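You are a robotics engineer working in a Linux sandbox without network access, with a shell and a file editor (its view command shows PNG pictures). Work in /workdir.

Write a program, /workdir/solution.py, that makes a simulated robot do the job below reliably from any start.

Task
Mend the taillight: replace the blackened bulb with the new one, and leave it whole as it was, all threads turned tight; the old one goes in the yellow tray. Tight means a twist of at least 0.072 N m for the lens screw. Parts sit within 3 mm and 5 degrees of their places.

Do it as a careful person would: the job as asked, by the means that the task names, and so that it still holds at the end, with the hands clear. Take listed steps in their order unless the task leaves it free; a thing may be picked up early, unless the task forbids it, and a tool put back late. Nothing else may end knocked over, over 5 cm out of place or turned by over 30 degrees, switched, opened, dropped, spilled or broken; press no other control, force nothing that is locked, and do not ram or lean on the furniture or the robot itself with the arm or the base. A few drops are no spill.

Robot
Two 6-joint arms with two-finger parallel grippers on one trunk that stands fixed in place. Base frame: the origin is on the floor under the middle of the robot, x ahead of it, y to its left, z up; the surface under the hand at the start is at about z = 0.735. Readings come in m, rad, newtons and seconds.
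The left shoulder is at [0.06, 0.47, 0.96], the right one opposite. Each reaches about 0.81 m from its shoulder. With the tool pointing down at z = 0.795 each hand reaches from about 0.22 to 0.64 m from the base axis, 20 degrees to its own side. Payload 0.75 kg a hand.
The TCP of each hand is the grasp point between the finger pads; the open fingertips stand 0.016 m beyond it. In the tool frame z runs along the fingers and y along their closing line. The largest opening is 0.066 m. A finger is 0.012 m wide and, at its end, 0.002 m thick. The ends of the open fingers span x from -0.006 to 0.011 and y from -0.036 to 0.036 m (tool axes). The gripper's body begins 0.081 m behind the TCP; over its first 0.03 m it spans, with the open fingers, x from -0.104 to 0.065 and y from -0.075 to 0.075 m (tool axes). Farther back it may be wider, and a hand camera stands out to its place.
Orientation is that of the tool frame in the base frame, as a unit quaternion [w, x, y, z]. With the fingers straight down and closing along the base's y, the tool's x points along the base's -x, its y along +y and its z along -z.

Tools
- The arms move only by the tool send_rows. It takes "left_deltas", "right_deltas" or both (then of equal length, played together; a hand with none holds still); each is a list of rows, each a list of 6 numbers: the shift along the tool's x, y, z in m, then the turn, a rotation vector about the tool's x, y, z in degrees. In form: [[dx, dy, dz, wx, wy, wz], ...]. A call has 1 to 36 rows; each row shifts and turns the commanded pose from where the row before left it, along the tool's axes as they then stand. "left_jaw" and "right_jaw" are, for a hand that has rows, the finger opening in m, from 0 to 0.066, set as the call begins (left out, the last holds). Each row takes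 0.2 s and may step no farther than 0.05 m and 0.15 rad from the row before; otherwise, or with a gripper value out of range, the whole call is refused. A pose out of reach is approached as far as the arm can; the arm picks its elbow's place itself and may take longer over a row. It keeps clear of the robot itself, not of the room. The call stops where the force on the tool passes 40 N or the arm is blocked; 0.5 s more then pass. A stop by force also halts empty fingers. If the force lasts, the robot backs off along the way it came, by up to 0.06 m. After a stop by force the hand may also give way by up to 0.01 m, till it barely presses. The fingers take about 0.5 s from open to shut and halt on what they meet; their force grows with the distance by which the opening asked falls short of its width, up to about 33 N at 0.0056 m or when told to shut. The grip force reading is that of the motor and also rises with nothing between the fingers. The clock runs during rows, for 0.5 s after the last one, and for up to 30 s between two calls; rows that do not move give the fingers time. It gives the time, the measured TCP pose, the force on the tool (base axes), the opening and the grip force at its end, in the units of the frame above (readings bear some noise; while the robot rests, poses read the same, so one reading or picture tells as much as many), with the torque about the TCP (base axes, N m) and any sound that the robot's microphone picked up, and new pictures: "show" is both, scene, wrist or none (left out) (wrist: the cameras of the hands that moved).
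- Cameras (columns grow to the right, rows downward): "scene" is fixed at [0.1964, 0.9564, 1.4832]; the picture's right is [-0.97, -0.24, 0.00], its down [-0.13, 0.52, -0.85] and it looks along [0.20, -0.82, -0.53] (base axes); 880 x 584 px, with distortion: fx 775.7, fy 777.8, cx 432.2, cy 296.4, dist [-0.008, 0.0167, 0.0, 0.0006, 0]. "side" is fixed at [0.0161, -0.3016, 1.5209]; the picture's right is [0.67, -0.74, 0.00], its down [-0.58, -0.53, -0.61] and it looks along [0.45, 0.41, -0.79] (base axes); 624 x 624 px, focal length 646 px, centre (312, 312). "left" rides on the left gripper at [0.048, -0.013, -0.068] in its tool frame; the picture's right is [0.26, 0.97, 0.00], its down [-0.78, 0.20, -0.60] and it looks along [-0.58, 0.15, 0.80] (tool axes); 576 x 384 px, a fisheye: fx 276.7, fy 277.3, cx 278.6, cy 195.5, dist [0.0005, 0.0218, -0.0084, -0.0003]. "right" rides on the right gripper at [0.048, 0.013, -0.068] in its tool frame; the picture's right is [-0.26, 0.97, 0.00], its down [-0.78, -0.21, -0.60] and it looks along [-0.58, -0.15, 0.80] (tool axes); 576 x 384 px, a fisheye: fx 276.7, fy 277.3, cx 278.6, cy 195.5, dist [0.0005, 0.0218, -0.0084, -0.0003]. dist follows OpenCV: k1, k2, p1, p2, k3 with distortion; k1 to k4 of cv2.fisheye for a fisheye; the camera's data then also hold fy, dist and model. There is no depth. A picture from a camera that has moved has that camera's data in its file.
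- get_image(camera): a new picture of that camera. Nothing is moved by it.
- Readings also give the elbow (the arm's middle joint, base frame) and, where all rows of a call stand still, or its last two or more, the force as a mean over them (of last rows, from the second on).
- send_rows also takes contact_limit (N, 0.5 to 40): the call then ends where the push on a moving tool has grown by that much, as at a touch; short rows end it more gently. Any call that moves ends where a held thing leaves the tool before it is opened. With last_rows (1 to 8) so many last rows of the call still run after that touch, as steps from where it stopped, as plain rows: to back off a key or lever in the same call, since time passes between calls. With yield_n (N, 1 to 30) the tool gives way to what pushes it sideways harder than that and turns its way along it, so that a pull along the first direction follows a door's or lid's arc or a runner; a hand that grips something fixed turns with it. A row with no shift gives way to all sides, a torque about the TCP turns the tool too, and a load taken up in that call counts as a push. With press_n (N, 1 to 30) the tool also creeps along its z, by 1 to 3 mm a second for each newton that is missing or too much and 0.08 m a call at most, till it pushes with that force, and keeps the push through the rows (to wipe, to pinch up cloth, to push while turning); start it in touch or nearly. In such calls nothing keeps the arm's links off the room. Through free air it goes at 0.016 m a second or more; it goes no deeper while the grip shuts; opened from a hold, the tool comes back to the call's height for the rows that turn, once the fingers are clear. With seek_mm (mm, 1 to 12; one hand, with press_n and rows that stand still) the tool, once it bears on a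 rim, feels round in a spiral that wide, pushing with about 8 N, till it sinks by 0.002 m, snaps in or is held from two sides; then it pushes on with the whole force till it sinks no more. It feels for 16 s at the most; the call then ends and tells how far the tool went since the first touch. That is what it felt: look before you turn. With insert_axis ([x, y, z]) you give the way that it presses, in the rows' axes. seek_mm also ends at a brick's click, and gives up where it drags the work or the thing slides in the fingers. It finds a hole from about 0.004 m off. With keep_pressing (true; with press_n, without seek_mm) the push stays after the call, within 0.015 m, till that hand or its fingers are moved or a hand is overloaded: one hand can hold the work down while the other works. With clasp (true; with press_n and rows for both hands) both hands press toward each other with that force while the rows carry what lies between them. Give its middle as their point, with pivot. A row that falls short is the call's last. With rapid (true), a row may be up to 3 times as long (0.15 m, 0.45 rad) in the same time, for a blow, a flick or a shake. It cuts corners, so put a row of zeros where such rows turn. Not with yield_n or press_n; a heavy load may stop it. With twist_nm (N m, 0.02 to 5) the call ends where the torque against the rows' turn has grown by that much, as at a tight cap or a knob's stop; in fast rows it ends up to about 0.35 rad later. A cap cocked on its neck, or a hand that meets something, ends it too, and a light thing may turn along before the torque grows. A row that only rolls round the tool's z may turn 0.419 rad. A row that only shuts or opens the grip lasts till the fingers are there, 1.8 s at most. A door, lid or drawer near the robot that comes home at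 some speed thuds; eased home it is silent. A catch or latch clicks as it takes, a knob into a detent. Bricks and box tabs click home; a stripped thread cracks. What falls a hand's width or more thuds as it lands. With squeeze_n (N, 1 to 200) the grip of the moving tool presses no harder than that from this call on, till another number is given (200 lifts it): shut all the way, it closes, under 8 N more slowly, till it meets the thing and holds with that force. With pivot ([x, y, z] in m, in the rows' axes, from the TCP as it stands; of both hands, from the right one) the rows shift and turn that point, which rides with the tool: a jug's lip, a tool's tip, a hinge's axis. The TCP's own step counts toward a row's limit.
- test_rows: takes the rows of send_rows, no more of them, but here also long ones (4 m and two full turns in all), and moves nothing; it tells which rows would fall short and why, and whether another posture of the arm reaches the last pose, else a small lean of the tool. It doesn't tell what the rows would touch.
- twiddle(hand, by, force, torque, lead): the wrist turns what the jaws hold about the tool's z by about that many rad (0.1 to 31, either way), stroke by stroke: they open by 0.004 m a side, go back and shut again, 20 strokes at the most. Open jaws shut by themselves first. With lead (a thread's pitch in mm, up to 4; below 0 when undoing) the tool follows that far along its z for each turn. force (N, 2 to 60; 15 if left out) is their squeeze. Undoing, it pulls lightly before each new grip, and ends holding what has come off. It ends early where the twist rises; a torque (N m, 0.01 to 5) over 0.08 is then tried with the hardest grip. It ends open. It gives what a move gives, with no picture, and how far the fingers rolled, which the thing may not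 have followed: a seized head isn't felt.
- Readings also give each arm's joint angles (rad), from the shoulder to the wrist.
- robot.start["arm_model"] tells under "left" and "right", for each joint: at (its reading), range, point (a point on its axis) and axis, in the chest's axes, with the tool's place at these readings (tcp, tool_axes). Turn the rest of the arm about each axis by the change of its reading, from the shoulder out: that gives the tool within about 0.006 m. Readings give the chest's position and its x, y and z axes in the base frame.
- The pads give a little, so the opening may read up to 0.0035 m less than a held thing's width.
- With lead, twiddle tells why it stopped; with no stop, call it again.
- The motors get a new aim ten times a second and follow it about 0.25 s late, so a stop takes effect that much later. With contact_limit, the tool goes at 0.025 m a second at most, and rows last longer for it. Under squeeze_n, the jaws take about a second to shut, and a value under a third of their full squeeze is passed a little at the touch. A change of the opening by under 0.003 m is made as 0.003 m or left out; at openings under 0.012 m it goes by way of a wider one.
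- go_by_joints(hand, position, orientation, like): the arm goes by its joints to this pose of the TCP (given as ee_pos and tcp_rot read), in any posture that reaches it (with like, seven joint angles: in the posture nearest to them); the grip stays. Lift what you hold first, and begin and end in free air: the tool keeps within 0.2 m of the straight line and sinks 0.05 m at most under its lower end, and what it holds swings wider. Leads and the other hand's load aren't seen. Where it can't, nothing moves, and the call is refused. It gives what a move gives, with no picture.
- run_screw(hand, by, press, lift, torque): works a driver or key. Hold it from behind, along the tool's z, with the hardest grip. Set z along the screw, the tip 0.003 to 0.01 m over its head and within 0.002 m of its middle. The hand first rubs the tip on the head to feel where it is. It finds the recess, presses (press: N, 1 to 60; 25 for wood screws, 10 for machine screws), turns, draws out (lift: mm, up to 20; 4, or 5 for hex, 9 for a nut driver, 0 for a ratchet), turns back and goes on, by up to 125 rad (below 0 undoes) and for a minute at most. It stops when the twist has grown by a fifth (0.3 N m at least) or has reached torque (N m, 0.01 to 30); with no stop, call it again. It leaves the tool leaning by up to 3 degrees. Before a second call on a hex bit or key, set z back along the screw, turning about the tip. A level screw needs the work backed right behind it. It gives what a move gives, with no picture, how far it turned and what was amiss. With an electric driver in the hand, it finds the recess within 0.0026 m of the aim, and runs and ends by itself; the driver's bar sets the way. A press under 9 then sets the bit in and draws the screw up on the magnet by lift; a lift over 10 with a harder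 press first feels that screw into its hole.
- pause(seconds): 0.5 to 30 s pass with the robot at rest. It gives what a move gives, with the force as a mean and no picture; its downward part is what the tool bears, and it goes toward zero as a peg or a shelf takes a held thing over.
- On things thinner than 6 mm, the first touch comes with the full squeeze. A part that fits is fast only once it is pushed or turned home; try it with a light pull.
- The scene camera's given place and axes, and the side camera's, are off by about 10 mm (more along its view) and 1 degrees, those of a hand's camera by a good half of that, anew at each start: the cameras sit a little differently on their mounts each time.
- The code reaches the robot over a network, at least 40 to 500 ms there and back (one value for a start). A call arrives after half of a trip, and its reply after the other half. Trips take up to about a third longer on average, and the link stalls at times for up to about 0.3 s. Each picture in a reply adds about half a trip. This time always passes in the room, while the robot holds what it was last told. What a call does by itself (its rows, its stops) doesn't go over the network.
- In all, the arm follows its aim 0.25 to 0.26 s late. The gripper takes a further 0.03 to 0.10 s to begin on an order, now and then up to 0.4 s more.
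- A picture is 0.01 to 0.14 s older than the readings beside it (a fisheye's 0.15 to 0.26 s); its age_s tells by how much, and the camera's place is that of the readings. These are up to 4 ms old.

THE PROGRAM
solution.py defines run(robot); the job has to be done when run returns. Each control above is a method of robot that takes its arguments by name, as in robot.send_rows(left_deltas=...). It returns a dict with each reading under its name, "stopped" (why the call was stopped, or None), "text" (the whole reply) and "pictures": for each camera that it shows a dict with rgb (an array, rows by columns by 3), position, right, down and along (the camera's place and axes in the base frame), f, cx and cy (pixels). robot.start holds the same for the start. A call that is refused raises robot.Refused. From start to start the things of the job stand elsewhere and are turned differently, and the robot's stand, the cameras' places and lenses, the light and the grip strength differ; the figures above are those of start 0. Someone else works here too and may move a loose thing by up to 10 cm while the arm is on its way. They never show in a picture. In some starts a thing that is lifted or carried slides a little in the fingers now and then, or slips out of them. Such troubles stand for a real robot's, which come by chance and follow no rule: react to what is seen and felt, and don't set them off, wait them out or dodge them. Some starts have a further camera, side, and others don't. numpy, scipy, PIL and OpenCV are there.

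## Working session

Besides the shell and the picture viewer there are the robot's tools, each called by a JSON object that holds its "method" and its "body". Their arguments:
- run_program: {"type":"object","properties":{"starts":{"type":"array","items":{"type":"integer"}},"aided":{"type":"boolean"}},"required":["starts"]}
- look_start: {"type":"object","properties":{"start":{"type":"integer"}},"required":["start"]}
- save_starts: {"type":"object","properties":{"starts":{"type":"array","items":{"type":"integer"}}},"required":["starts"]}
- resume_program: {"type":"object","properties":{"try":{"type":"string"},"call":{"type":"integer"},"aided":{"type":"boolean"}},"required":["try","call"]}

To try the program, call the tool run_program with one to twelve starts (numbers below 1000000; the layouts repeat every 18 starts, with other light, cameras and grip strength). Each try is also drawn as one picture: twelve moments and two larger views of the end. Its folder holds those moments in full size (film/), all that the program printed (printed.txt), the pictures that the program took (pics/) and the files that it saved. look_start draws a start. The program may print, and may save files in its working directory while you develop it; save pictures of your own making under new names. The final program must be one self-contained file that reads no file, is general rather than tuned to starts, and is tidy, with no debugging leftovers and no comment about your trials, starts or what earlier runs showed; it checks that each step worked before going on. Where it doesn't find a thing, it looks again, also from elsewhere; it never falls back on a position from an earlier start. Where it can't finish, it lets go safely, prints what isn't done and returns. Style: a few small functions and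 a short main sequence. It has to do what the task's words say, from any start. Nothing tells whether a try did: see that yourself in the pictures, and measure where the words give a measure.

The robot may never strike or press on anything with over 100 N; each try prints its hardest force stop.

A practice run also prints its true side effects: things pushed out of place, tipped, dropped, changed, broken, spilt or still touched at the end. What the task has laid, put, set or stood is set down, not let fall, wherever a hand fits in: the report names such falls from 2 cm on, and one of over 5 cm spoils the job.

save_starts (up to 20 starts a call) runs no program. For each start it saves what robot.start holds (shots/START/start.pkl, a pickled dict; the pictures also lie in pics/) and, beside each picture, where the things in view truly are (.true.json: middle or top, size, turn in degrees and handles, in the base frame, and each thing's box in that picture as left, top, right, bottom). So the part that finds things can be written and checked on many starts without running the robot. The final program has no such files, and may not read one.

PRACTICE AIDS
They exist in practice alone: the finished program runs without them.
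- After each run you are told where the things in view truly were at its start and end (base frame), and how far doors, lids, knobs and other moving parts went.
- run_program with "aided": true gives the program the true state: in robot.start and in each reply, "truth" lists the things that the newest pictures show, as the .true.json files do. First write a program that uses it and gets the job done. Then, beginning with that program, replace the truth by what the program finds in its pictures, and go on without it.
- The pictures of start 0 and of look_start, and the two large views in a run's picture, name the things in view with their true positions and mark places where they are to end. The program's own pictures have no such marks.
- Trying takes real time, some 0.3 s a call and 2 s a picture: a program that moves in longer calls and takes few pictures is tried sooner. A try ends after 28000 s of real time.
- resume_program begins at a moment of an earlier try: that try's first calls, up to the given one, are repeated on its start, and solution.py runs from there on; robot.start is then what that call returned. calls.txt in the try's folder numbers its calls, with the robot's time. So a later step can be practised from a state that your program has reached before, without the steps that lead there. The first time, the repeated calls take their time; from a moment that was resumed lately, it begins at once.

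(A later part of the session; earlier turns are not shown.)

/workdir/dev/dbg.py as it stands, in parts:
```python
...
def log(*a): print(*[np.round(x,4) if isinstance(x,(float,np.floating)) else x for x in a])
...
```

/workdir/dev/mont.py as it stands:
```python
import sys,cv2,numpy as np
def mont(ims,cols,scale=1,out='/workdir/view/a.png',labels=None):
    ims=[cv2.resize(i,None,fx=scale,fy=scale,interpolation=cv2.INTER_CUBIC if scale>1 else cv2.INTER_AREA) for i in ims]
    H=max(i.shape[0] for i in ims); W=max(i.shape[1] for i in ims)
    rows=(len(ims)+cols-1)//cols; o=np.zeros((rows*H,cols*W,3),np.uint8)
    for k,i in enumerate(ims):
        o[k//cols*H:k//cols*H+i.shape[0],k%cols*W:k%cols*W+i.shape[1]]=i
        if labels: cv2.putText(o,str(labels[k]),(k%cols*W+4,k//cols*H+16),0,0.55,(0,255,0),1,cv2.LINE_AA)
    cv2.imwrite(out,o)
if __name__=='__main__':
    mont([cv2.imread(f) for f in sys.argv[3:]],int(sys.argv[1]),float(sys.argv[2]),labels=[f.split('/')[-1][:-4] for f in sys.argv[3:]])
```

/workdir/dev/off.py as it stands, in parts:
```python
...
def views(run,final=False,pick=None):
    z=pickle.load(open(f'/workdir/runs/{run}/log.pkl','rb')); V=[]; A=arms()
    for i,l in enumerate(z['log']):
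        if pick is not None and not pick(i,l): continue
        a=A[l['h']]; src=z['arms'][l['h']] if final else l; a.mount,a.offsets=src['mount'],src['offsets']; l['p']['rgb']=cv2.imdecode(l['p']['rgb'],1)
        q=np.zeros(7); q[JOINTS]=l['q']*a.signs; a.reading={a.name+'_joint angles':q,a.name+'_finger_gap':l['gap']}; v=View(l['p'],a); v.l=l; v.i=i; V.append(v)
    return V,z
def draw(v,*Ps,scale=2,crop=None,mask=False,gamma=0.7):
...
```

```bash
cd /workdir/dev; sed -n '/^def see_driver/,/^def black_point/p' vision.py; grep -n "COLLAR\|POINT" vision.py | head; sed -n '/^# -* the screws/,/^# -* the bulbs/p' steps_v9.py; grep -n "seated\|peck\|in hand\|== \|^lens\|^body" ../runs/062_start124/printed.txt | sed -n 30,75p | cut -c1-170
```

```text
def see_driver(view):
    """The pose of the lying screwdriver, from the orange cap and collar of its handle and the grey between; or None."""
    red, green, blue = np.log(view.rgb + 8).transpose(2, 0, 1)
    orange = gaussian_filter(view.plan(np.minimum(red - green, green - blue + 0.15), LYING + 0.004), 0.7)
    collars = MAP[orange - ring(orange, 0.022)[-3] > 0.12]
    parts = [grid([-0.089, -0.081], [-0.008, 0, 0.008], [0]), grid([-0.011, 0, 0.011], [-0.011, 0, 0.011], [0]),
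             grid([-0.073, -0.047, -0.019], [-0.009, 0, 0.009], [0]),
             np.vstack([grid([-0.085, 0], [-0.019, 0.019], [0]), [[-0.099, 0, 0], [0.019, 0, 0], [0.04, 0, 0]]])]
    best = 0.3, None
    for yaw in np.arange(0, 6.28, 0.03) if len(collars) else []:
        cells = [(collars[:, None] + apply(frame(turn=yaw * Z), part) - MAP[0, 0]) / PITCH for part in parts]
        cap, collar, grip, ground = (np.abs(sample(orange, part)).mean(1) for part in cells)
        scores = cap + collar + np.minimum(cap, collar) - 2 * grip - ground - 0.3
        if scores.max() > best[0]:
            best = scores.max(), frame(collars[scores.argmax()] + LYING * Z, yaw * Z) @ frame(-COLLAR * X)
    log("driver", best[0])
    if best[1] is not None and nearest(view.clear, view.pixels(apply(best[1], grid([-0.07, 0.07], [-0.02, 0.02], [0])))).all():
        return best[1]


def black_point(view, point, width):
381:LYING, COLLAR, POINT = BOARD + 0.015, 0.047, 0.158     # its height on the board; how far the collar and the point are
398:            best = scores.max(), frame(collars[scores.argmax()] + LYING * Z, yaw * Z) @ frame(-COLLAR * X)
# ---------------------------------------------------------------- the screws

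HOLD = down([0.047, 0, -0.01], np.pi, 0.87)     # the right hand on the lens, while the left works at its other end
WOUND = -2.85                                   # the left wrist's angle at one end of a stroke
LEAD = 0.0008                                   # a screw's advance in one turn
FREE = 0.005                                    # how far a screw has risen when its thread lets go
TIGHT = 0.072                                   # N m


def hold_lens(bench):
    """Press the taillight down by the right end of its lens. Gives about where the left screw's head is, and the
    left wrist's angles at which a stroke on it begins and ends."""
    left, right = bench.arms
    bench.light = level(measure_lens(alone(bench, right), bench.light), TOP)
    held = take_lens(right, across(bench.light), HOLD, 20)
    right.press(6)
    screw = level(right.pose() @ held, TOP) @ frame(SCREWS[0] * X)
    return screw[:3, 3], (WOUND, left.joints(screw @ down(TIP * Z))[5] - 0.8)


def upright(arm, point, wrist):
    """The tool pointing down at a point, with the wrist at this angle."""
    target = down(point, bearing(point - arm.shoulder))
    return target @ frame(turn=(wrist - arm.joints(target)[5]) * Z)


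def find_head(arm, guess, wrists):
    """Hover over a screw and find its head from three sides. Gives it, and how far it stands above its seat."""
    point = np.r_[guess[:2], TOP + HEAD + 0.002]
    arm.grip(0.04)
    hover(arm, upright(arm, point + 0.035 * Z, wrists[1]), 0.015)
    arm.reach(upright(arm, point + 0.035 * Z, wrists[1]), 0.003, 0.003)
    views = []
    for wrist in np.linspace(wrists[1], wrists[0], 3):
        arm.roll_to(wrist)
        views.append(arm.look())
    rays, contrasts = zip(*[disc(view, redness(view.rgb), point, 0.0043, 0.012) for view in views])
    head, miss = crossing(views, rays)
    log("head", (head - point + 0.002 * Z) * 1e3, miss * 1e3, np.array(contrasts), screw_truth(arm))
    if miss > 0.001 or min(contrasts) < 0.1:
        raise Trouble("a screw's head cannot be made out")
    return head, head[2] - TOP - HEAD


def strokes(arm, head, start, end, limits, rate=0.41, inward=0.0013):
    """Turn a screw with the fingertips, one stroke for each torque limit (or None). Yields whether the stroke met its
    limit, and ends early where the head gets out of the fingers."""
    target = upright(arm, np.r_[head[:2], TOP + TIP], start) @ frame(-inward * X)
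    arm.roll_to(start, jaw=0.018)
    arm.reach(frame(0.004 * Z) @ target, 0.001, 0.002, 6)
    roll = np.outer(np.linspace(0, end - start, int(abs(end - start) / rate) + 2), np.eye(6)[5])
    lifted, pressed, eased = (arm.loaded(force, arm.joints(target) + arm.sag) for force in (-3.5, 8, 2))
    with suppress(Trouble):
        arm.send([pressed] * 2)
        for limit in limits:
            arm.send([pressed] * 2 + [eased], 0, squeeze_n=200)
            if 0.005 < arm.gap() < 0.01:
                with suppress(Trouble):
                    arm.send([*(eased + roll[1:])], **({"twist_nm": limit} if limit else {}))
            log_stroke(arm, limit, rate, eased)
            if not 0.005 < arm.gap() < 0.01:
                return
            yield "torque" in str(arm.reading["stopped"])
            back = np.r_[lifted[:5], arm.aim[5]]
            arm.send([*arm.towards(back), back, back, *np.linspace(back, lifted, int(abs(back - lifted)[5] / 0.41) + 2)[1:],
                      pressed, pressed], 0.018)


def strokes_for(height, wrists):
    """How many whole strokes move a screw by this height."""
    return int(height / LEAD * 2 * np.pi / (wrists[1] - wrists[0]))


@retried
def undo_screw(bench):
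    """Turn the left screw out of its post; it stays in the lens."""
    (left, right), (head, wrists), spent = bench.arms, hold_lens(bench), 0
    for _ in range(6):
        head, risen = find_head(left, head, wrists)
        if spent >= 1 and risen > FREE / 2:
            lift_clear(left)
            return release(right)
        count = strokes_for(max(FREE + 0.0005 - max(risen, 0), LEAD / 2), wrists) + 1
        made = len(list(strokes(left, head, *wrists[::-1], [None] * count)))
        spent = 1 if made == count else spent + 0.5 * (risen > 0.6 * FREE)     # at the top it may turn no farther
        release(left)
    raise Trouble("a lens screw does not come loose")


@retried
def tighten_screw(bench):
    """Run the left screw in, then work it on with short strokes until it withstands the twist that counts as tight."""
    (left, right), (head, wrists), stops = bench.arms, hold_lens(bench), []
    for _ in range(14):
        head, risen = find_head(left, head, wrists)
        if risen > (0.002 if stops else 0.001):
            any(strokes(left, head, *wrists, [None] * (strokes_for(min(risen, FREE), wrists) - 1) + [TIGHT] * 9))
        else:
            stops += strokes(left, head, WOUND, WOUND + 1, [None, None, TIGHT] * 3, 0.1, 0.003)
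        release(left)
        tight = len(stops) >= 18 and sum(stops[9:]) >= 2
        if tight or len(stops) >= 36:
            if not tight:
                print("A lens screw is home, but the fingers slip on it before its twist can be read.")
            lift_clear(left)
            return release(right)
    raise Trouble("a lens screw does not get tight")


# ---------------------------------------------------------------- the bulbs
81:seated [-1.17    2.7582  2.6734]
82:seated [ 0.5723 -1.624   2.6755]
83:seated [0.3792 0.4881 2.315 ]
84:lens left 0.9247 [0.3253 0.0191 0.7967] -85.8395 [0.6272 2.5985]
86:== put_on_lens 1105.3
87:== take_off_lens 1105.3
88:lens left 0.8684 [0.3251 0.0195 0.7979] -85.8834 [1.5218 2.6855]
91:== take_off_lens 1142.3
92:lens left 0.9408 [0.3255 0.0191 0.7977] -85.9343 [0.6797 3.0206]
95:== take_off_lens 1180.8
96:lens left 0.7667 [0.3246 0.0196 0.797 ] -86.0245 [0.2955 4.099 ]
105:lens left 0.9673 [0.3227 0.3006 0.7758] -90.4838 [ 0.1495 -0.412 ]
106:body left 0.7958 [0.3262 0.0269 0.7937] 96.0391 [0.3642 0.1142]
107:lens left 0.9803 [0.3229 0.3004 0.7757] -90.6148 [ 0.0106 -0.1717]
110:in hand 0.9474 [-0.1079  0.2117  0.1411] [-0.1739 -0.0188 -0.2245]
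111:peck [0.1834 0.4328 5.5343] [1.6753 2.7921] [0.2398 0.2806] [0.7006 0.5899]
112:peck [0.8039 0.8855 6.8228] [1.713  3.2759] [0.2397 0.2715] [0.7006 0.5899]
113:peck [-0.6417 -0.6725  9.2652] [1.3659 1.0554] [0.2395 0.2718] [0.7006 0.5899]
114:peck [-0.2081  0.091   8.2929] [1.5595 1.032 ] [0.2358 0.2737] [0.7006 0.5899]
115:peck [-1.4471 -1.4618  6.4211] [1.563  3.1812] [0.2418 0.2753] [0.7006 0.5899]
116:peck [2.091  0.5976 6.9085] [1.3807 1.8464] [0.2372 0.27  ] [0.7006 0.5899]
117:peck [-0.257   0.3983  6.7667] [1.8894 1.7888] [0.2378 0.2768] [0.7006 0.5899]
118:peck [-0.116   0.5091  7.3012] [1.503  1.0102] [0.2383 0.2709] [0.7006 0.5899]
119:peck [ 1.0847 -0.108   8.0973] [1.8399 2.3676] [0.2348 0.2748] [0.7006 0.5899]
120:peck [-1.2467 -0.0582  8.4774] [1.4779 1.3235] [0.2347 0.2695] [0.7006 0.5899]
121:peck [ 1.5889 -0.0747  7.3474] [1.0562 0.5249] [0.2363 0.2796] [0.7006 0.5899]
122:peck [-2.091  -0.0303  7.6789] [1.1505 0.3861] [0.2331 0.2758] [0.7006 0.5899]
123:peck [-0.4792  1.0951  7.5381] [1.6221 1.3621] [0.2315 0.2715] [0.7006 0.5899]
124:peck [ 0.7608 -0.5164  9.279 ] [1.5152 0.8582] [0.23   0.2743] [0.7006 0.5899]
125:peck [0.2322 0.687  7.338 ] [0.9854 1.2107] [0.231  0.2729] [0.7006 0.5899]
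126:peck [-1.2248 -1.719   7.9415] [1.2497 1.0153] [0.2289 0.2718] [0.7006 0.5899]
127:peck [-1.5428 -0.186   6.1786] [0.8476 1.3566] [0.2373 0.2735] [0.7006 0.5899]
128:peck [1.8004 0.2372 6.6365] [0.386 0.793] [0.2357 0.2726] [0.7006 0.5899]
131:== put_on_lens 1511.7
132:body left 0.1509 [0.341  0.0183 0.8025] -79.4898 [-0.244   0.6022]
133:body left 0.5067 [0.3434 0.0075 0.7954] 109.1194 [ 1.0374 -0.1723]
134:lens left 0.4238 [0.3207 0.2961 0.7871] -89.0165 [ 5.905  11.3584]
```

```bash
cd /workdir; python3 - <<'E'
import pickle,numpy as np,sys
sys.path.insert(0,'dev')
np.set_printoptions(precision=3,suppress=True,linewidth=200)
S=pickle.load(open('runs/066_start118/log.pkl','rb'))['states']
for t in sorted(S):
    if 430<t<482: a=S[t]['arms']['right']; print(t,a['aim'],a['sag']*1e3)
E
sed -n 215,250p runs/066_start118/calls.txt | tr '\n' ';'; ls runs/066_start118/film; sed -n 70,84p runs/062_start124/printed.txt | cut -c1-150; grep -h seated runs/062_*/printed.txt
```

```text
432.0 [ 1.161  0.762  0.949 -0.016  1.326  0.865] [  0. -19.  -6.   0.   0.   0.]
433.3 [ 1.161  0.762  0.949 -0.016  1.326  0.865] [  0. -19.  -6.   0.   0.   0.]
434.7 [ 1.161  0.762  0.949 -0.016  1.326  0.865] [  0. -19.  -6.   0.   0.   0.]
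437.1 [ 1.017 -0.17   2.079 -0.016  1.128 -0.036] [  0. -19.  -6.   0.   0.   0.]
438.4 [ 1.017 -0.17   2.079 -0.016  1.128 -0.036] [  0. -19.  -6.   0.   0.   0.]
440.3 [ 0.81  -0.271  2.179 -0.016  1.129 -0.036] [  0. -19.  -6.   0.   0.   0.]
441.5 [ 0.81  -0.271  2.179 -0.016  1.129 -0.036] [  0. -19.  -6.   0.   0.   0.]
443.8 [ 1.102  0.161  1.675 -0.016  1.2   -0.036] [  0. -19.  -6.   0.   0.   0.]
445.0 [ 1.102  0.161  1.675 -0.016  1.2   -0.036] [  0. -19.  -6.   0.   0.   0.]
447.0 [ 0.866  0.392  1.332 -0.016  1.314 -0.036] [  0. -19.  -6.   0.   0.   0.]
448.2 [ 0.866  0.392  1.332 -0.016  1.314 -0.036] [  0. -19.  -6.   0.   0.   0.]
450.5 [ 1.178  0.729  0.791 -0.016  1.417 -0.036] [  0. -19.  -6.   0.   0.   0.]
451.7 [ 1.178  0.729  0.791 -0.016  1.417 -0.036] [  0. -19.  -6.   0.   0.   0.]
454.4 [ 0.668 -0.078  1.979 -0.016  1.136 -0.036] [  0. -19.  -6.   0.   0.   0.]
455.6 [ 0.668 -0.078  1.979 -0.016  1.136 -0.036] [  0. -19.  -6.   0.   0.   0.]
457.4 [ 0.668 -0.078  1.979 -0.016  1.136 -0.036] [  0. -19.  -6.   0.   0.   0.]
459.3 [ 0.992  0.2    2.152  0.411  0.54  -1.024] [  0. -19.  -6.   0.   0.   0.]
462.2 [ 0.992  0.324  2.174  0.555  0.412 -1.184] [  0. -19.  -6.   0.   0.   0.]
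464.1 [ 0.992  0.399  2.176  0.676  0.35  -1.313] [  0. -19.  -6.   0.   0.   0.]
465.1 [ 0.991  0.409  2.176  0.696  0.341 -1.333] [ -0.613  -8.188  -6.145  20.     -9.144 -20.   ]
466.2 [ 0.991  0.419  2.175  0.696  0.331 -1.333] [ -1.227   1.     -6.29   20.    -18.287 -20.   ]
467.3 [ 0.99   0.419  2.175  0.696  0.33  -1.333] [ -1.84    1.     -6.435  20.    -20.    -20.   ]
468.3 [ 0.989  0.419  2.175  0.696  0.33  -1.333] [ -2.454   1.     -6.581  20.    -20.    -20.   ]
469.6 [ 0.989  0.419  2.175  0.696  0.33  -1.333] [ -3.067   1.     -6.726  20.    -20.    -20.   ]
470.8 [ 0.989  0.419  2.175  0.696  0.33  -1.333] [ -3.067   1.     -6.726  20.    -20.    -20.   ]
472.8 [ 0.99   0.399  2.173  0.655  0.347 -1.292] [ -3.067   1.     -6.726  20.    -20.    -20.   ]
476.3 [ 0.99   0.229  2.152  0.437  0.512 -1.054] [ -3.067   1.     -6.726  20.    -20.    -20.   ]
477.6 [ 0.99   0.229  2.152  0.437  0.512 -1.054] [ -3.067   1.     -6.726  20.    -20.    -20.   ]
480.2 [ 0.99   0.125  2.11   0.351  0.647 -0.952] [ -3.067   1.     -6.726  20.    -20.    -20.   ]
215 419.4 s go_by_joints;216 420.7 s send_rows;217 422.1 s send_rows;218 423.9 s go_by_joints;219 425.1 s send_rows;220 426.4 s send_rows;221 428.2 s go_by_joints;222 429.5 s send_rows;223 432.0 s go_by_joints;224 433.3 s send_rows;225 434.7 s send_rows;226 437.1 s go_by_joints;227 438.4 s send_rows;228 440.3 s go_by_joints;229 441.5 s send_rows;230 443.8 s go_by_joints;231 445.0 s send_rows;232 447.0 s go_by_joints;233 448.2 s send_rows;234 450.5 s go_by_joints;235 451.7 s send_rows;236 454.4 s go_by_joints;237 455.6 s send_rows;238 457.4 s send_rows;239 459.3 s go_by_joints;240 462.2 s send_rows;241 464.1 s send_rows;242 465.1 s send_rows;243 466.2 s send_rows;244 467.3 s send_rows;245 468.3 s send_rows;246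 469.6 s send_rows;247 470.8 s send_rows;248 472.8 s send_rows;249 476.3 s send_rows;250 477.6 s send_rows;00_0s.png
01_23s.png
02_60s.png
03_84s.png
04_122s.png
05_155s.png
06_217s.png
07_270s.png
08_375s.png
09_465s.png
10_606s.png
11_657s.png
== press_bulb 986.3
== put_on_lens 986.3
body left 0.6364 [0.3228 0.0183 0.7951] 92.1185 [1.1857 0.2344]
lens left 0.9408 [0.3209 0.2986 0.7756] -90.0283 [ 0.0721 -0.4628]
pre left 0.9571 [ 0.1517 -0.7302  0.1653] -0.2269
take left 0.0554
in hand 0.9474 [ 0.3218  0.3086 -0.0231] [-0.7486 -0.1507 -0.1408]
peck [-0.0046  0.3506  8.1412] [0.1156 0.8034] [0.5847 0.6137] [0.6135 0.6012]
seated [ 0.974  -2.9517  4.052 ]
seated [ 1.8586 -2.5278  2.8564]
seated [-1.7731 -0.3476  3.314 ]
seated [-1.17    2.7582  2.6734]
seated [ 0.5723 -1.624   2.6755]
seated [0.3792 0.4881 2.315 ]
lens left 0.9247 [0.3253 0.0191 0.7967] -85.8395 [0.6272 2.5985]
seated [ 0.2229  0.3898 -0.4669]
seated [ 0.974  -2.9517  4.052 ]
seated [ 1.8586 -2.5278  2.8564]
seated [-1.7731 -0.3476  3.314 ]
seated [-1.17    2.7582  2.6734]
seated [ 0.5723 -1.624   2.6755]
seated [0.3792 0.4881 2.315 ]
seated [-0.8154  0.7646 -0.3412]
seated [-0.6761  1.6221 -1.132 ]
seated [-0.6445  1.1528  0.0255]
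seated [-1.0906  2.1218 -0.3129]
seated [-0.9161  0.1285 -1.2527]
seated [-0.3037  0.4841 -0.2731]
seated [ 0.7951 -0.0366  0.5441]
seated [-1.232   2.1211 -0.4591]
seated [ 0.1392  0.2824 -0.3584]
seated [-0.1698  0.1963  0.9215]
```

View /workdir/runs/066_start118/film.png

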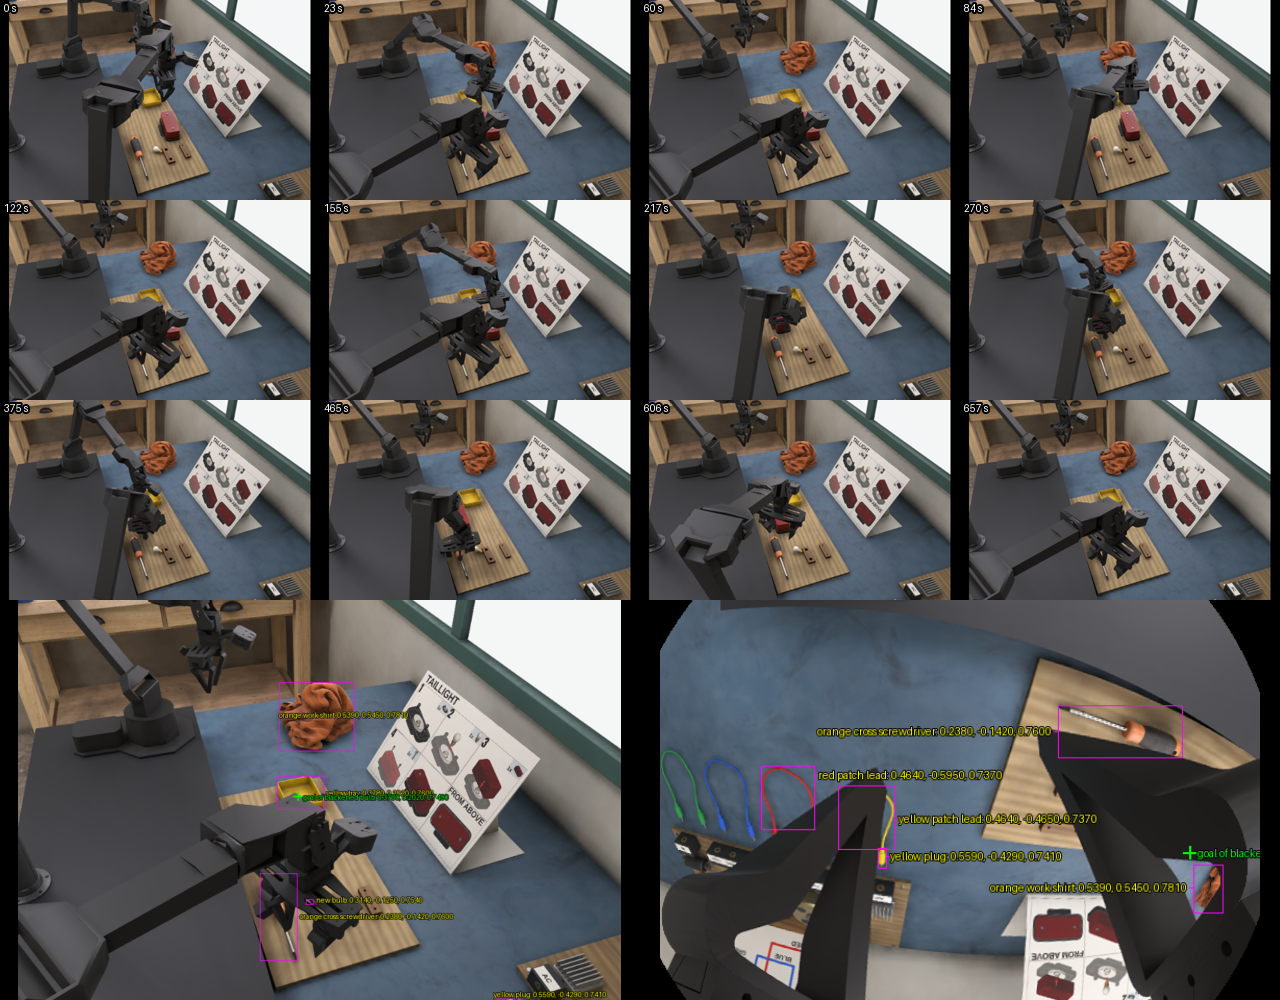

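```bash
cd /workdir/dev; sed -n 85,110p ../runs/062_start124/printed.txt | cut -c1-200; grep -h "^body\|^peck\|in hand" ../runs/062_*/printed.txt | grep -B2 -A0 "^peck" | grep -v "^--" | cut -c1-100 | awk '/^body/{print} /^in hand/{print} /^peck/{n++}' | head -30; cat off.py; sed -n '/^def heads_in_hand/,/^$/p' vision.py; tail -22 ../runs/065_start127/printed.txt | cut -c1-260 | head -14
```

```text
put_on_lens: the lens does not sit on the body
== put_on_lens 1105.3
== take_off_lens 1105.3
lens left 0.8684 [0.3251 0.0195 0.7979] -85.8834 [1.5218 2.6855]
pre right 0.4318 [3.577  0.8082 1.9709] -2.683
take_off_lens: the lens is not where it was
== take_off_lens 1142.3
lens left 0.9408 [0.3255 0.0191 0.7977] -85.9343 [0.6797 3.0206]
pre right 0.4432 [3.1895 2.6461 1.8473] -4.3166
take_off_lens: the lens is not where it was
== take_off_lens 1180.8
lens left 0.7667 [0.3246 0.0196 0.797 ] -86.0245 [0.2955 4.099 ]
pre right 0.5341 [ 2.7203 -5.791   4.0832] 0.433
take right 0.0556
pre left 0.806 [-1.5355  2.4814  3.4925] 2.2824
take left 0.0551
  pinned FL [-0.6 -0.9 -0.7] FR [-0.4 -0.2 -1.7] zR 783.4 0.0618 []
  0 [21.3624 -0.2458] FL [ 3.7 -3.3 -6.2] FR [-0.2 -0.1 -1.2] zR 783.2 0.0618 []
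  up FL [ 0.4 -0.5 -0.7] FR [-0.2 -0.1 -1.2] zR 783.2 0.0618 []
set [ 3.1772  2.1316 -0.6146] 0.0551
lens left 0.9673 [0.3227 0.3006 0.7758] -90.4838 [ 0.1495 -0.412 ]
body left 0.7958 [0.3262 0.0269 0.7937] 96.0391 [0.3642 0.1142]
lens left 0.9803 [0.3229 0.3004 0.7757] -90.6148 [ 0.0106 -0.1717]
pre left 0.9429 [ 0.2356 -0.708   0.3269] -0.0675
take left 0.0554
in hand 0.9474 [-0.1079  0.2117  0.1411] [-0.1739 -0.0188 -0.2245]
body left 0.7375 [0.3375 0.069  0.7945] 102.2509 [0.3748 0.1689]
in hand 0.9273 [-0.3881  0.1887 -0.5012] [-0.0863 -0.1213 -0.0155]
body left 0.6364 [0.3228 0.0183 0.7951] 92.1185 [1.1857 0.2344]
in hand 0.9474 [ 0.3218  0.3086 -0.0231] [-0.7486 -0.1507 -0.1408]
body left 0.7958 [0.3262 0.0269 0.7937] 96.0391 [0.3642 0.1142]
in hand 0.9474 [-0.1079  0.2117  0.1411] [-0.1739 -0.0188 -0.2245]
body left 0.8459 [0.3668 0.0259 0.7943] 90.3626 [0.3116 0.2684]
in hand 0.9839 [-0.595   0.1804 -1.005 ] [-0.1488  0.0022  0.2513]
body left 0.7857 [0.3448 0.0217 0.7936] 89.9301 [0.2753 0.1401]
in hand 0.9833 [0.3706 0.2021 0.108 ] [-0.3961 -0.4204  0.1862]
body left 0.8497 [0.3516 0.0506 0.7947] 100.4584 [-0.1777 -0.0857]
in hand 1.0 [ 0.6189  0.1711 -0.3864] [-0.1626  0.3782 -0.0451]
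body left 0.8506 [0.3086 0.0695 0.7939] 89.0136 [0.0452 0.3308]
in hand 0.9828 [-0.6038 -0.0473 -0.0376] [0.4212 0.2451 0.1827]
body left 0.823 [0.3233 0.0221 0.7937] 89.9214 [ 0.1789 -0.0196]
in hand 0.875 [-0.0098  0.2248 -0.6575] [-0.3113  0.0368 -0.1262]
body left 0.606 [0.2975 0.0512 0.7944] 89.3902 [ 0.4971 -0.1919]
in hand 0.9138 [-0.4     0.1612  3.6147] [0.3035 0.2936 0.1009]
body left 0.6895 [0.326  0.0225 0.7947] 87.2279 [-0.2036 -0.0266]
in hand 0.9815 [ 7.8589  0.06   -0.9391] [0.3517 0.1552 0.0032]
body left 0.8474 [ 0.3157 -0.0051  0.7941] 87.067 [-0.3359  0.2484]
in hand 0.9655 [ 0.146   0.0787 -0.3503] [ 0.0413 -0.1089 -0.2193]
body left 0.5867 [0.3136 0.0322 0.795 ] 88.5183 [0.6895 0.132 ]
in hand 0.9474 [3.3843 0.1789 0.1332] [-0.4113 -0.3409 -0.0108]
body left 0.6808 [0.323  0.0529 0.7942] 87.4912 [-0.083   0.0999]
in hand 0.9483 [ 4.5179  0.1968 -0.653 ] [-0.3072  0.3938  0.0843]
import sys,pickle,types; sys.path.insert(0,'/workdir/dev')
for f in('core','vision','steps'): exec(open(f'/workdir/dev/{f}.py').read())
from mont import mont
np.set_printoptions(precision=4,suppress=True,linewidth=200)
def log(*a): print(*a)
def arms(s=0):
    rob=types.SimpleNamespace(start=pickle.load(open(f'/workdir/shots/{s}/start.pkl','rb'))); return {h:Arm(rob,h) for h in('left','right')}
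def views(run,final=False,pick=None):
    z=pickle.load(open(f'/workdir/runs/{run}/log.pkl','rb')); V=[]; A=arms()
    for i,l in enumerate(z['log']):
        if pick is not None and not pick(i,l): continue
        a=A[l['h']]; src=z['arms'][l['h']] if final else l; a.mount,a.offsets=src['mount'],src['offsets']; l['p']['rgb']=cv2.imdecode(l['p']['rgb'],1)
        q=np.zeros(7); q[JOINTS]=l['q']*a.signs; a.reading={a.name+'_joint angles':q,a.name+'_finger_gap':l['gap']}; v=View(l['p'],a); v.l=l; v.i=i; V.append(v)
    return V,z
def draw(v,*Ps,scale=2,crop=None,mask=False,gamma=0.7):
    im=(255*(v.l['p']['rgb'][:,:,::-1]/255.)**gamma).astype(np.uint8)
    if mask: im[...,1][v.clear==0]//=2
    im=cv2.resize(im,None,fx=scale,fy=scale,interpolation=cv2.INTER_CUBIC); cols=[(0,255,0),(255,0,255),(255,255,0),(0,255,255),(255,128,0)]
    for k,P in enumerate(Ps):
        for u in v.pixels(np.reshape(P,(-1,3))):
            if np.all(np.abs(u)<5000): cv2.circle(im,tuple(int(round(a)) for a in ((u+0.5)*scale-0.5)*16),18,cols[k%5],-1,cv2.LINE_AA,4)
    if crop is not None:
        c=(v.pixels(crop[0])*scale).astype(int); w,h=crop[1]; c=np.clip(c,0,np.array(im.shape[1::-1])-1); im=np.pad(im,((h,h),(w,w),(0,0)))[c[1]+h//2:c[1]+h//2+h,c[0]+w//2:c[0]+w//2+w]
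    return im
def top(m): return np.ascontiguousarray(np.swapaxes(m,0,1)[::-1,::-1])
import json,glob
def raw(path,gap=0.066):
    h='left' if 'left' in path else 'right'; p=json.load(open(path[:-4]+'.json')); p['rgb']=cv2.imread(path)[:,:,::-1]
    C=np.eye(4); C[:3,:3]=np.array([p['right'],p['down'],p['along']]).T; C[:3,3]=p['position']
    a=types.SimpleNamespace(angles=lambda:np.zeros(6),pose=lambda:C@inv(MOUNTS[h]),gap=lambda:gap,mount=MOUNTS[h]); v=View(p,a); v.l={'p':p}; return v
def heads_in_hand(view, lens):
    """How high the heads of a held lens's screws stand, and how well they show there."""
    image, found = redness(view.rgb), []
    shifts = grid(np.linspace(-0.001, 0.001, 7), np.linspace(-0.001, 0.001, 7), np.arange(-0.003, 0.009, 0.0005))
    for x in SCREWS:
        centres = apply(lens, shifts + [x, 0, HEAD])
        spokes = SPOKES @ swing(Z, unit(centres[0] - view.camera[:3, 3]))[:3, :2].T
        outer, inner = (sample(image, view.pixels(centres[:, None] + radius * spokes)) for radius in (0.0049, 0.0039))
        scores = np.clip(outer - inner, -0.5, 0.5).mean(1) + 0.5 * np.clip(outer, 0, 0.5).mean(1)
        found.append((shifts[scores > scores.max() - 0.02, 2].mean(), scores.max()))
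    return np.transpose(found)

offered [('iver', 325, -31, 947, 38, -89)]
handed [('iver', 326, -31, 948, 39, -89)] 0.0307
point [  1.4341   6.2923 163.5235] shift [-0.2714  2.0569]
 down [ 0.7 -0.4  0.8] pressed [ 0.   0.5 -0.3] [ 3.3 -3.1 15.3] ([(122, 787, -2), (31, 787, 0)], [334, 77], -79.0, 92)
-8:200,25,-0.2 -13:270,29,0.2 -14:230,27,-0.8 -15:240,28,-1.1 -16:280,26,-0.5 -16:240,26,-0.5 -16:280,29,-0.4 -17:250,32,-0.4 -17:250,31,-0.4 -18:210,26,-0.7 -19:280,26,-0.7 -19:270,27,-0.4 0:260,27,-0.4 1:240,26,-0.8 0:220,26,-0.3 0:250,26,-0.3 0:220,24,-1.0 
 down [ 0.6 -0.6  0.8] pressed [-0.   0.2 -0.4] [ 2.2 -2.3 14.9] ([(124, 787, 0), (123, 787, -19)], [369, 123], 0.0, 91)
0:-80,-18,-1.1 0:-40,-11,-1.2 0:50,-7,-0.7 92:20,-8,-0.2 121:-40,-8,-0.7 151:-40,-7,-0.6 0:-70,-9,-0.2 0:-20,-10,-0.8 0:20,-5,-0.2 0:0,-8,-0.5 | None [ 0.8 -1.8 -0.5] ([(125, 787, 0), (124, 787, -90)], [369, 124], 0.0, 91)
 down [-0.3 -0.9  0.1] pressed [-0.3  0.5 -0.5] [-0.4  0.6 25. ] ([(125, 787, 0), (124, 787, -89)], [369, 125], 0.0, 91)
0:50,6,0.1 0:0,0,-0.4 0:50,2,-0.4 0:60,0,-0.2 0:30,-1,-0.5 0:20,0,-0.5 173:60,2,-0.5 158:50,0,-0.8 143:100,0,-0.8 128:70,3,-0.1 113:80,-2,-0.4 99:80,0,-0.5 84:110,2,-0.4 69:50,4,-0.6 54:40,0,-0.9 39:50,3,-1.4 24:80,0,-0.9 10:50,8,-0.9 0:190,17,-0.9 0:290,28,-0
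laid [('iver', 266, -111, 760, 22, -94)]
Traceback (most recent call last):
```

```bash
cd /workdir/dev; python3 - <<'E'
from off import *
V,z=views('062_start124',pick=lambda i,l:'start_screws' in l['tag'])
print(len(V),[round(v.l['t']) for v in V])
ims=[draw(v,scale=1) for v in (V[0],V[1],V[2],V[3],V[4],V[-1])]
cv2.imwrite('../view/a.png',np.vstack([np.hstack(ims[:2]),np.hstack(ims[2:4]),np.hstack(ims[4:])]))
E
grep -h "^[-0-9]*:[0-9]" ../runs/065_start1{22,25,30}/printed.txt | cut -c1-330
```

```text
21 [1031, 1043, 1331, 1342, 1348, 1357, 1370, 1374, 1378, 1386, 1394, 1404, 1412, 1421, 1430, 1440, 1448, 1457, 1465, 1474, 1482]
-5:140,15,-1.7 -13:210,27,-1.6 -16:240,20,-1.4 -18:210,21,-1.4 -18:250,22,-1.8 -18:230,27,-2.1 -18:250,30,-1.2 -18:220,26,-1.5 -18:200,20,-2.4 -18:280,25,-1.2 -18:240,27,-1.7 -19:290,21,-2.3 -19:220,24,-1.7 0:210,21,-2.0 0:220,16,-2.0 0:190,23,-2.0 0:220,18,-2.0 0:270,19,-2.0 0:210,18,-2.0 0:200,19,-2.0 0:230,19,-2.0 0:210,19,-1
0:40,0,-1.6 0:30,2,-1.6 0:0,1,-1.8 0:20,0,-2.4 0:20,0,-1.6 0:-10,3,-1.6 0:0,0,-2.5 0:30,-2,-2.4 0:20,-6,-2.4 0:40,-3,-1.8 0:40,5,-2.1 0:30,1,-2.1 0:30,0,-2.6 0:50,0,-2.9 0:30,3,-2.5 0:20,1,-3.1 0:-10,-1,-2.8 0:100,10,-2.8 0:210,18,-2.2 1:270,27,-3.4 | None [ 1.   3.  -3.4] ([(134, 787, 0), (120, 787, -21)], [373, 127], 9.0, 90)
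1:80,9,-1.1 -7:160,19,-1.7 -16:240,26,-1.6 -16:190,20,-1.8 -16:280,24,-1.5 -16:200,26,-2.3 -17:170,27,-1.6 -18:210,22,-1.6 -18:230,28,-2.0 -19:200,23,-1.4 -18:220,20,-1.4 -18:200,19,-1.4 0:210,21,-2.0 0:230,21,-2.0 0:200,18,-2.1 0:180,19,-1.1 0:230,21,-1.8 0:180,21,-1.9 0:250,21,-1.7 0:190,22,-1.5 0:210,19,-1.4 0:220,18,-1.3 0:1
0:50,8,-1.7 0:-10,1,-1.7 0:-30,0,-1.9 0:40,5,-2.1 0:0,-2,-1.5 0:-20,-4,-2.4 0:10,2,-1.9 0:30,4,-1.9 0:20,5,-2.4 0:0,-2,-3.0 0:-10,7,-2.8 0:0,8,-2.9 0:-30,2,-3.3 0:40,6,-4.1 0:0,5,-4.1 0:-10,2,-3.9 0:40,6,-4.5 0:150,15,-4.1 0:240,25,-4.1 0:280,34,-4.0 | None [-9.4 -1.3 -4. ] ([(142, 787, 0), (131, 787, -23)], [376, 136], 7.0, 91)
1:0,-3,-2.8 -4:120,13,-2.4 -10:210,25,-3.0 -16:270,28,-2.4 -16:210,23,-3.0 -16:220,28,-2.9 -15:210,30,-2.8 -16:260,27,-2.5 -16:160,18,-2.4 -16:190,20,-2.7 -16:240,22,-3.0 -16:190,20,-3.0 0:210,17,-3.0 0:190,15,-3.0 0:220,16,-3.0 0:230,18,-2.1 0:190,18,-2.7 0:130,14,-2.8 0:200,20,-3.1 0:160,16,-3.1 0:130,16,-2.6 0:190,22,-2.6 1:1
-99:10,5,-1.8 -113:40,3,-2.7 -128:50,2,-1.9 0:80,7,-2.7 0:30,4,-2.7 0:60,9,-2.6 174:20,6,-2.6 159:20,-1,-2.3 146:0,0,-2.3 130:10,-2,-2.9 116:20,4,-2.6 101:40,4,-2.5 86:60,1,-2.3 71:60,4,-2.7 57:50,9,-2.4 42:20,7,-2.4 27:20,2,-3.0 12:120,5,-3.4 1:130,13,-3.4 -11:240,25,-3.1 | None [-6.7  0.1 -3.1] ([(98, 787, -11), (96, 787, 0)],
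```

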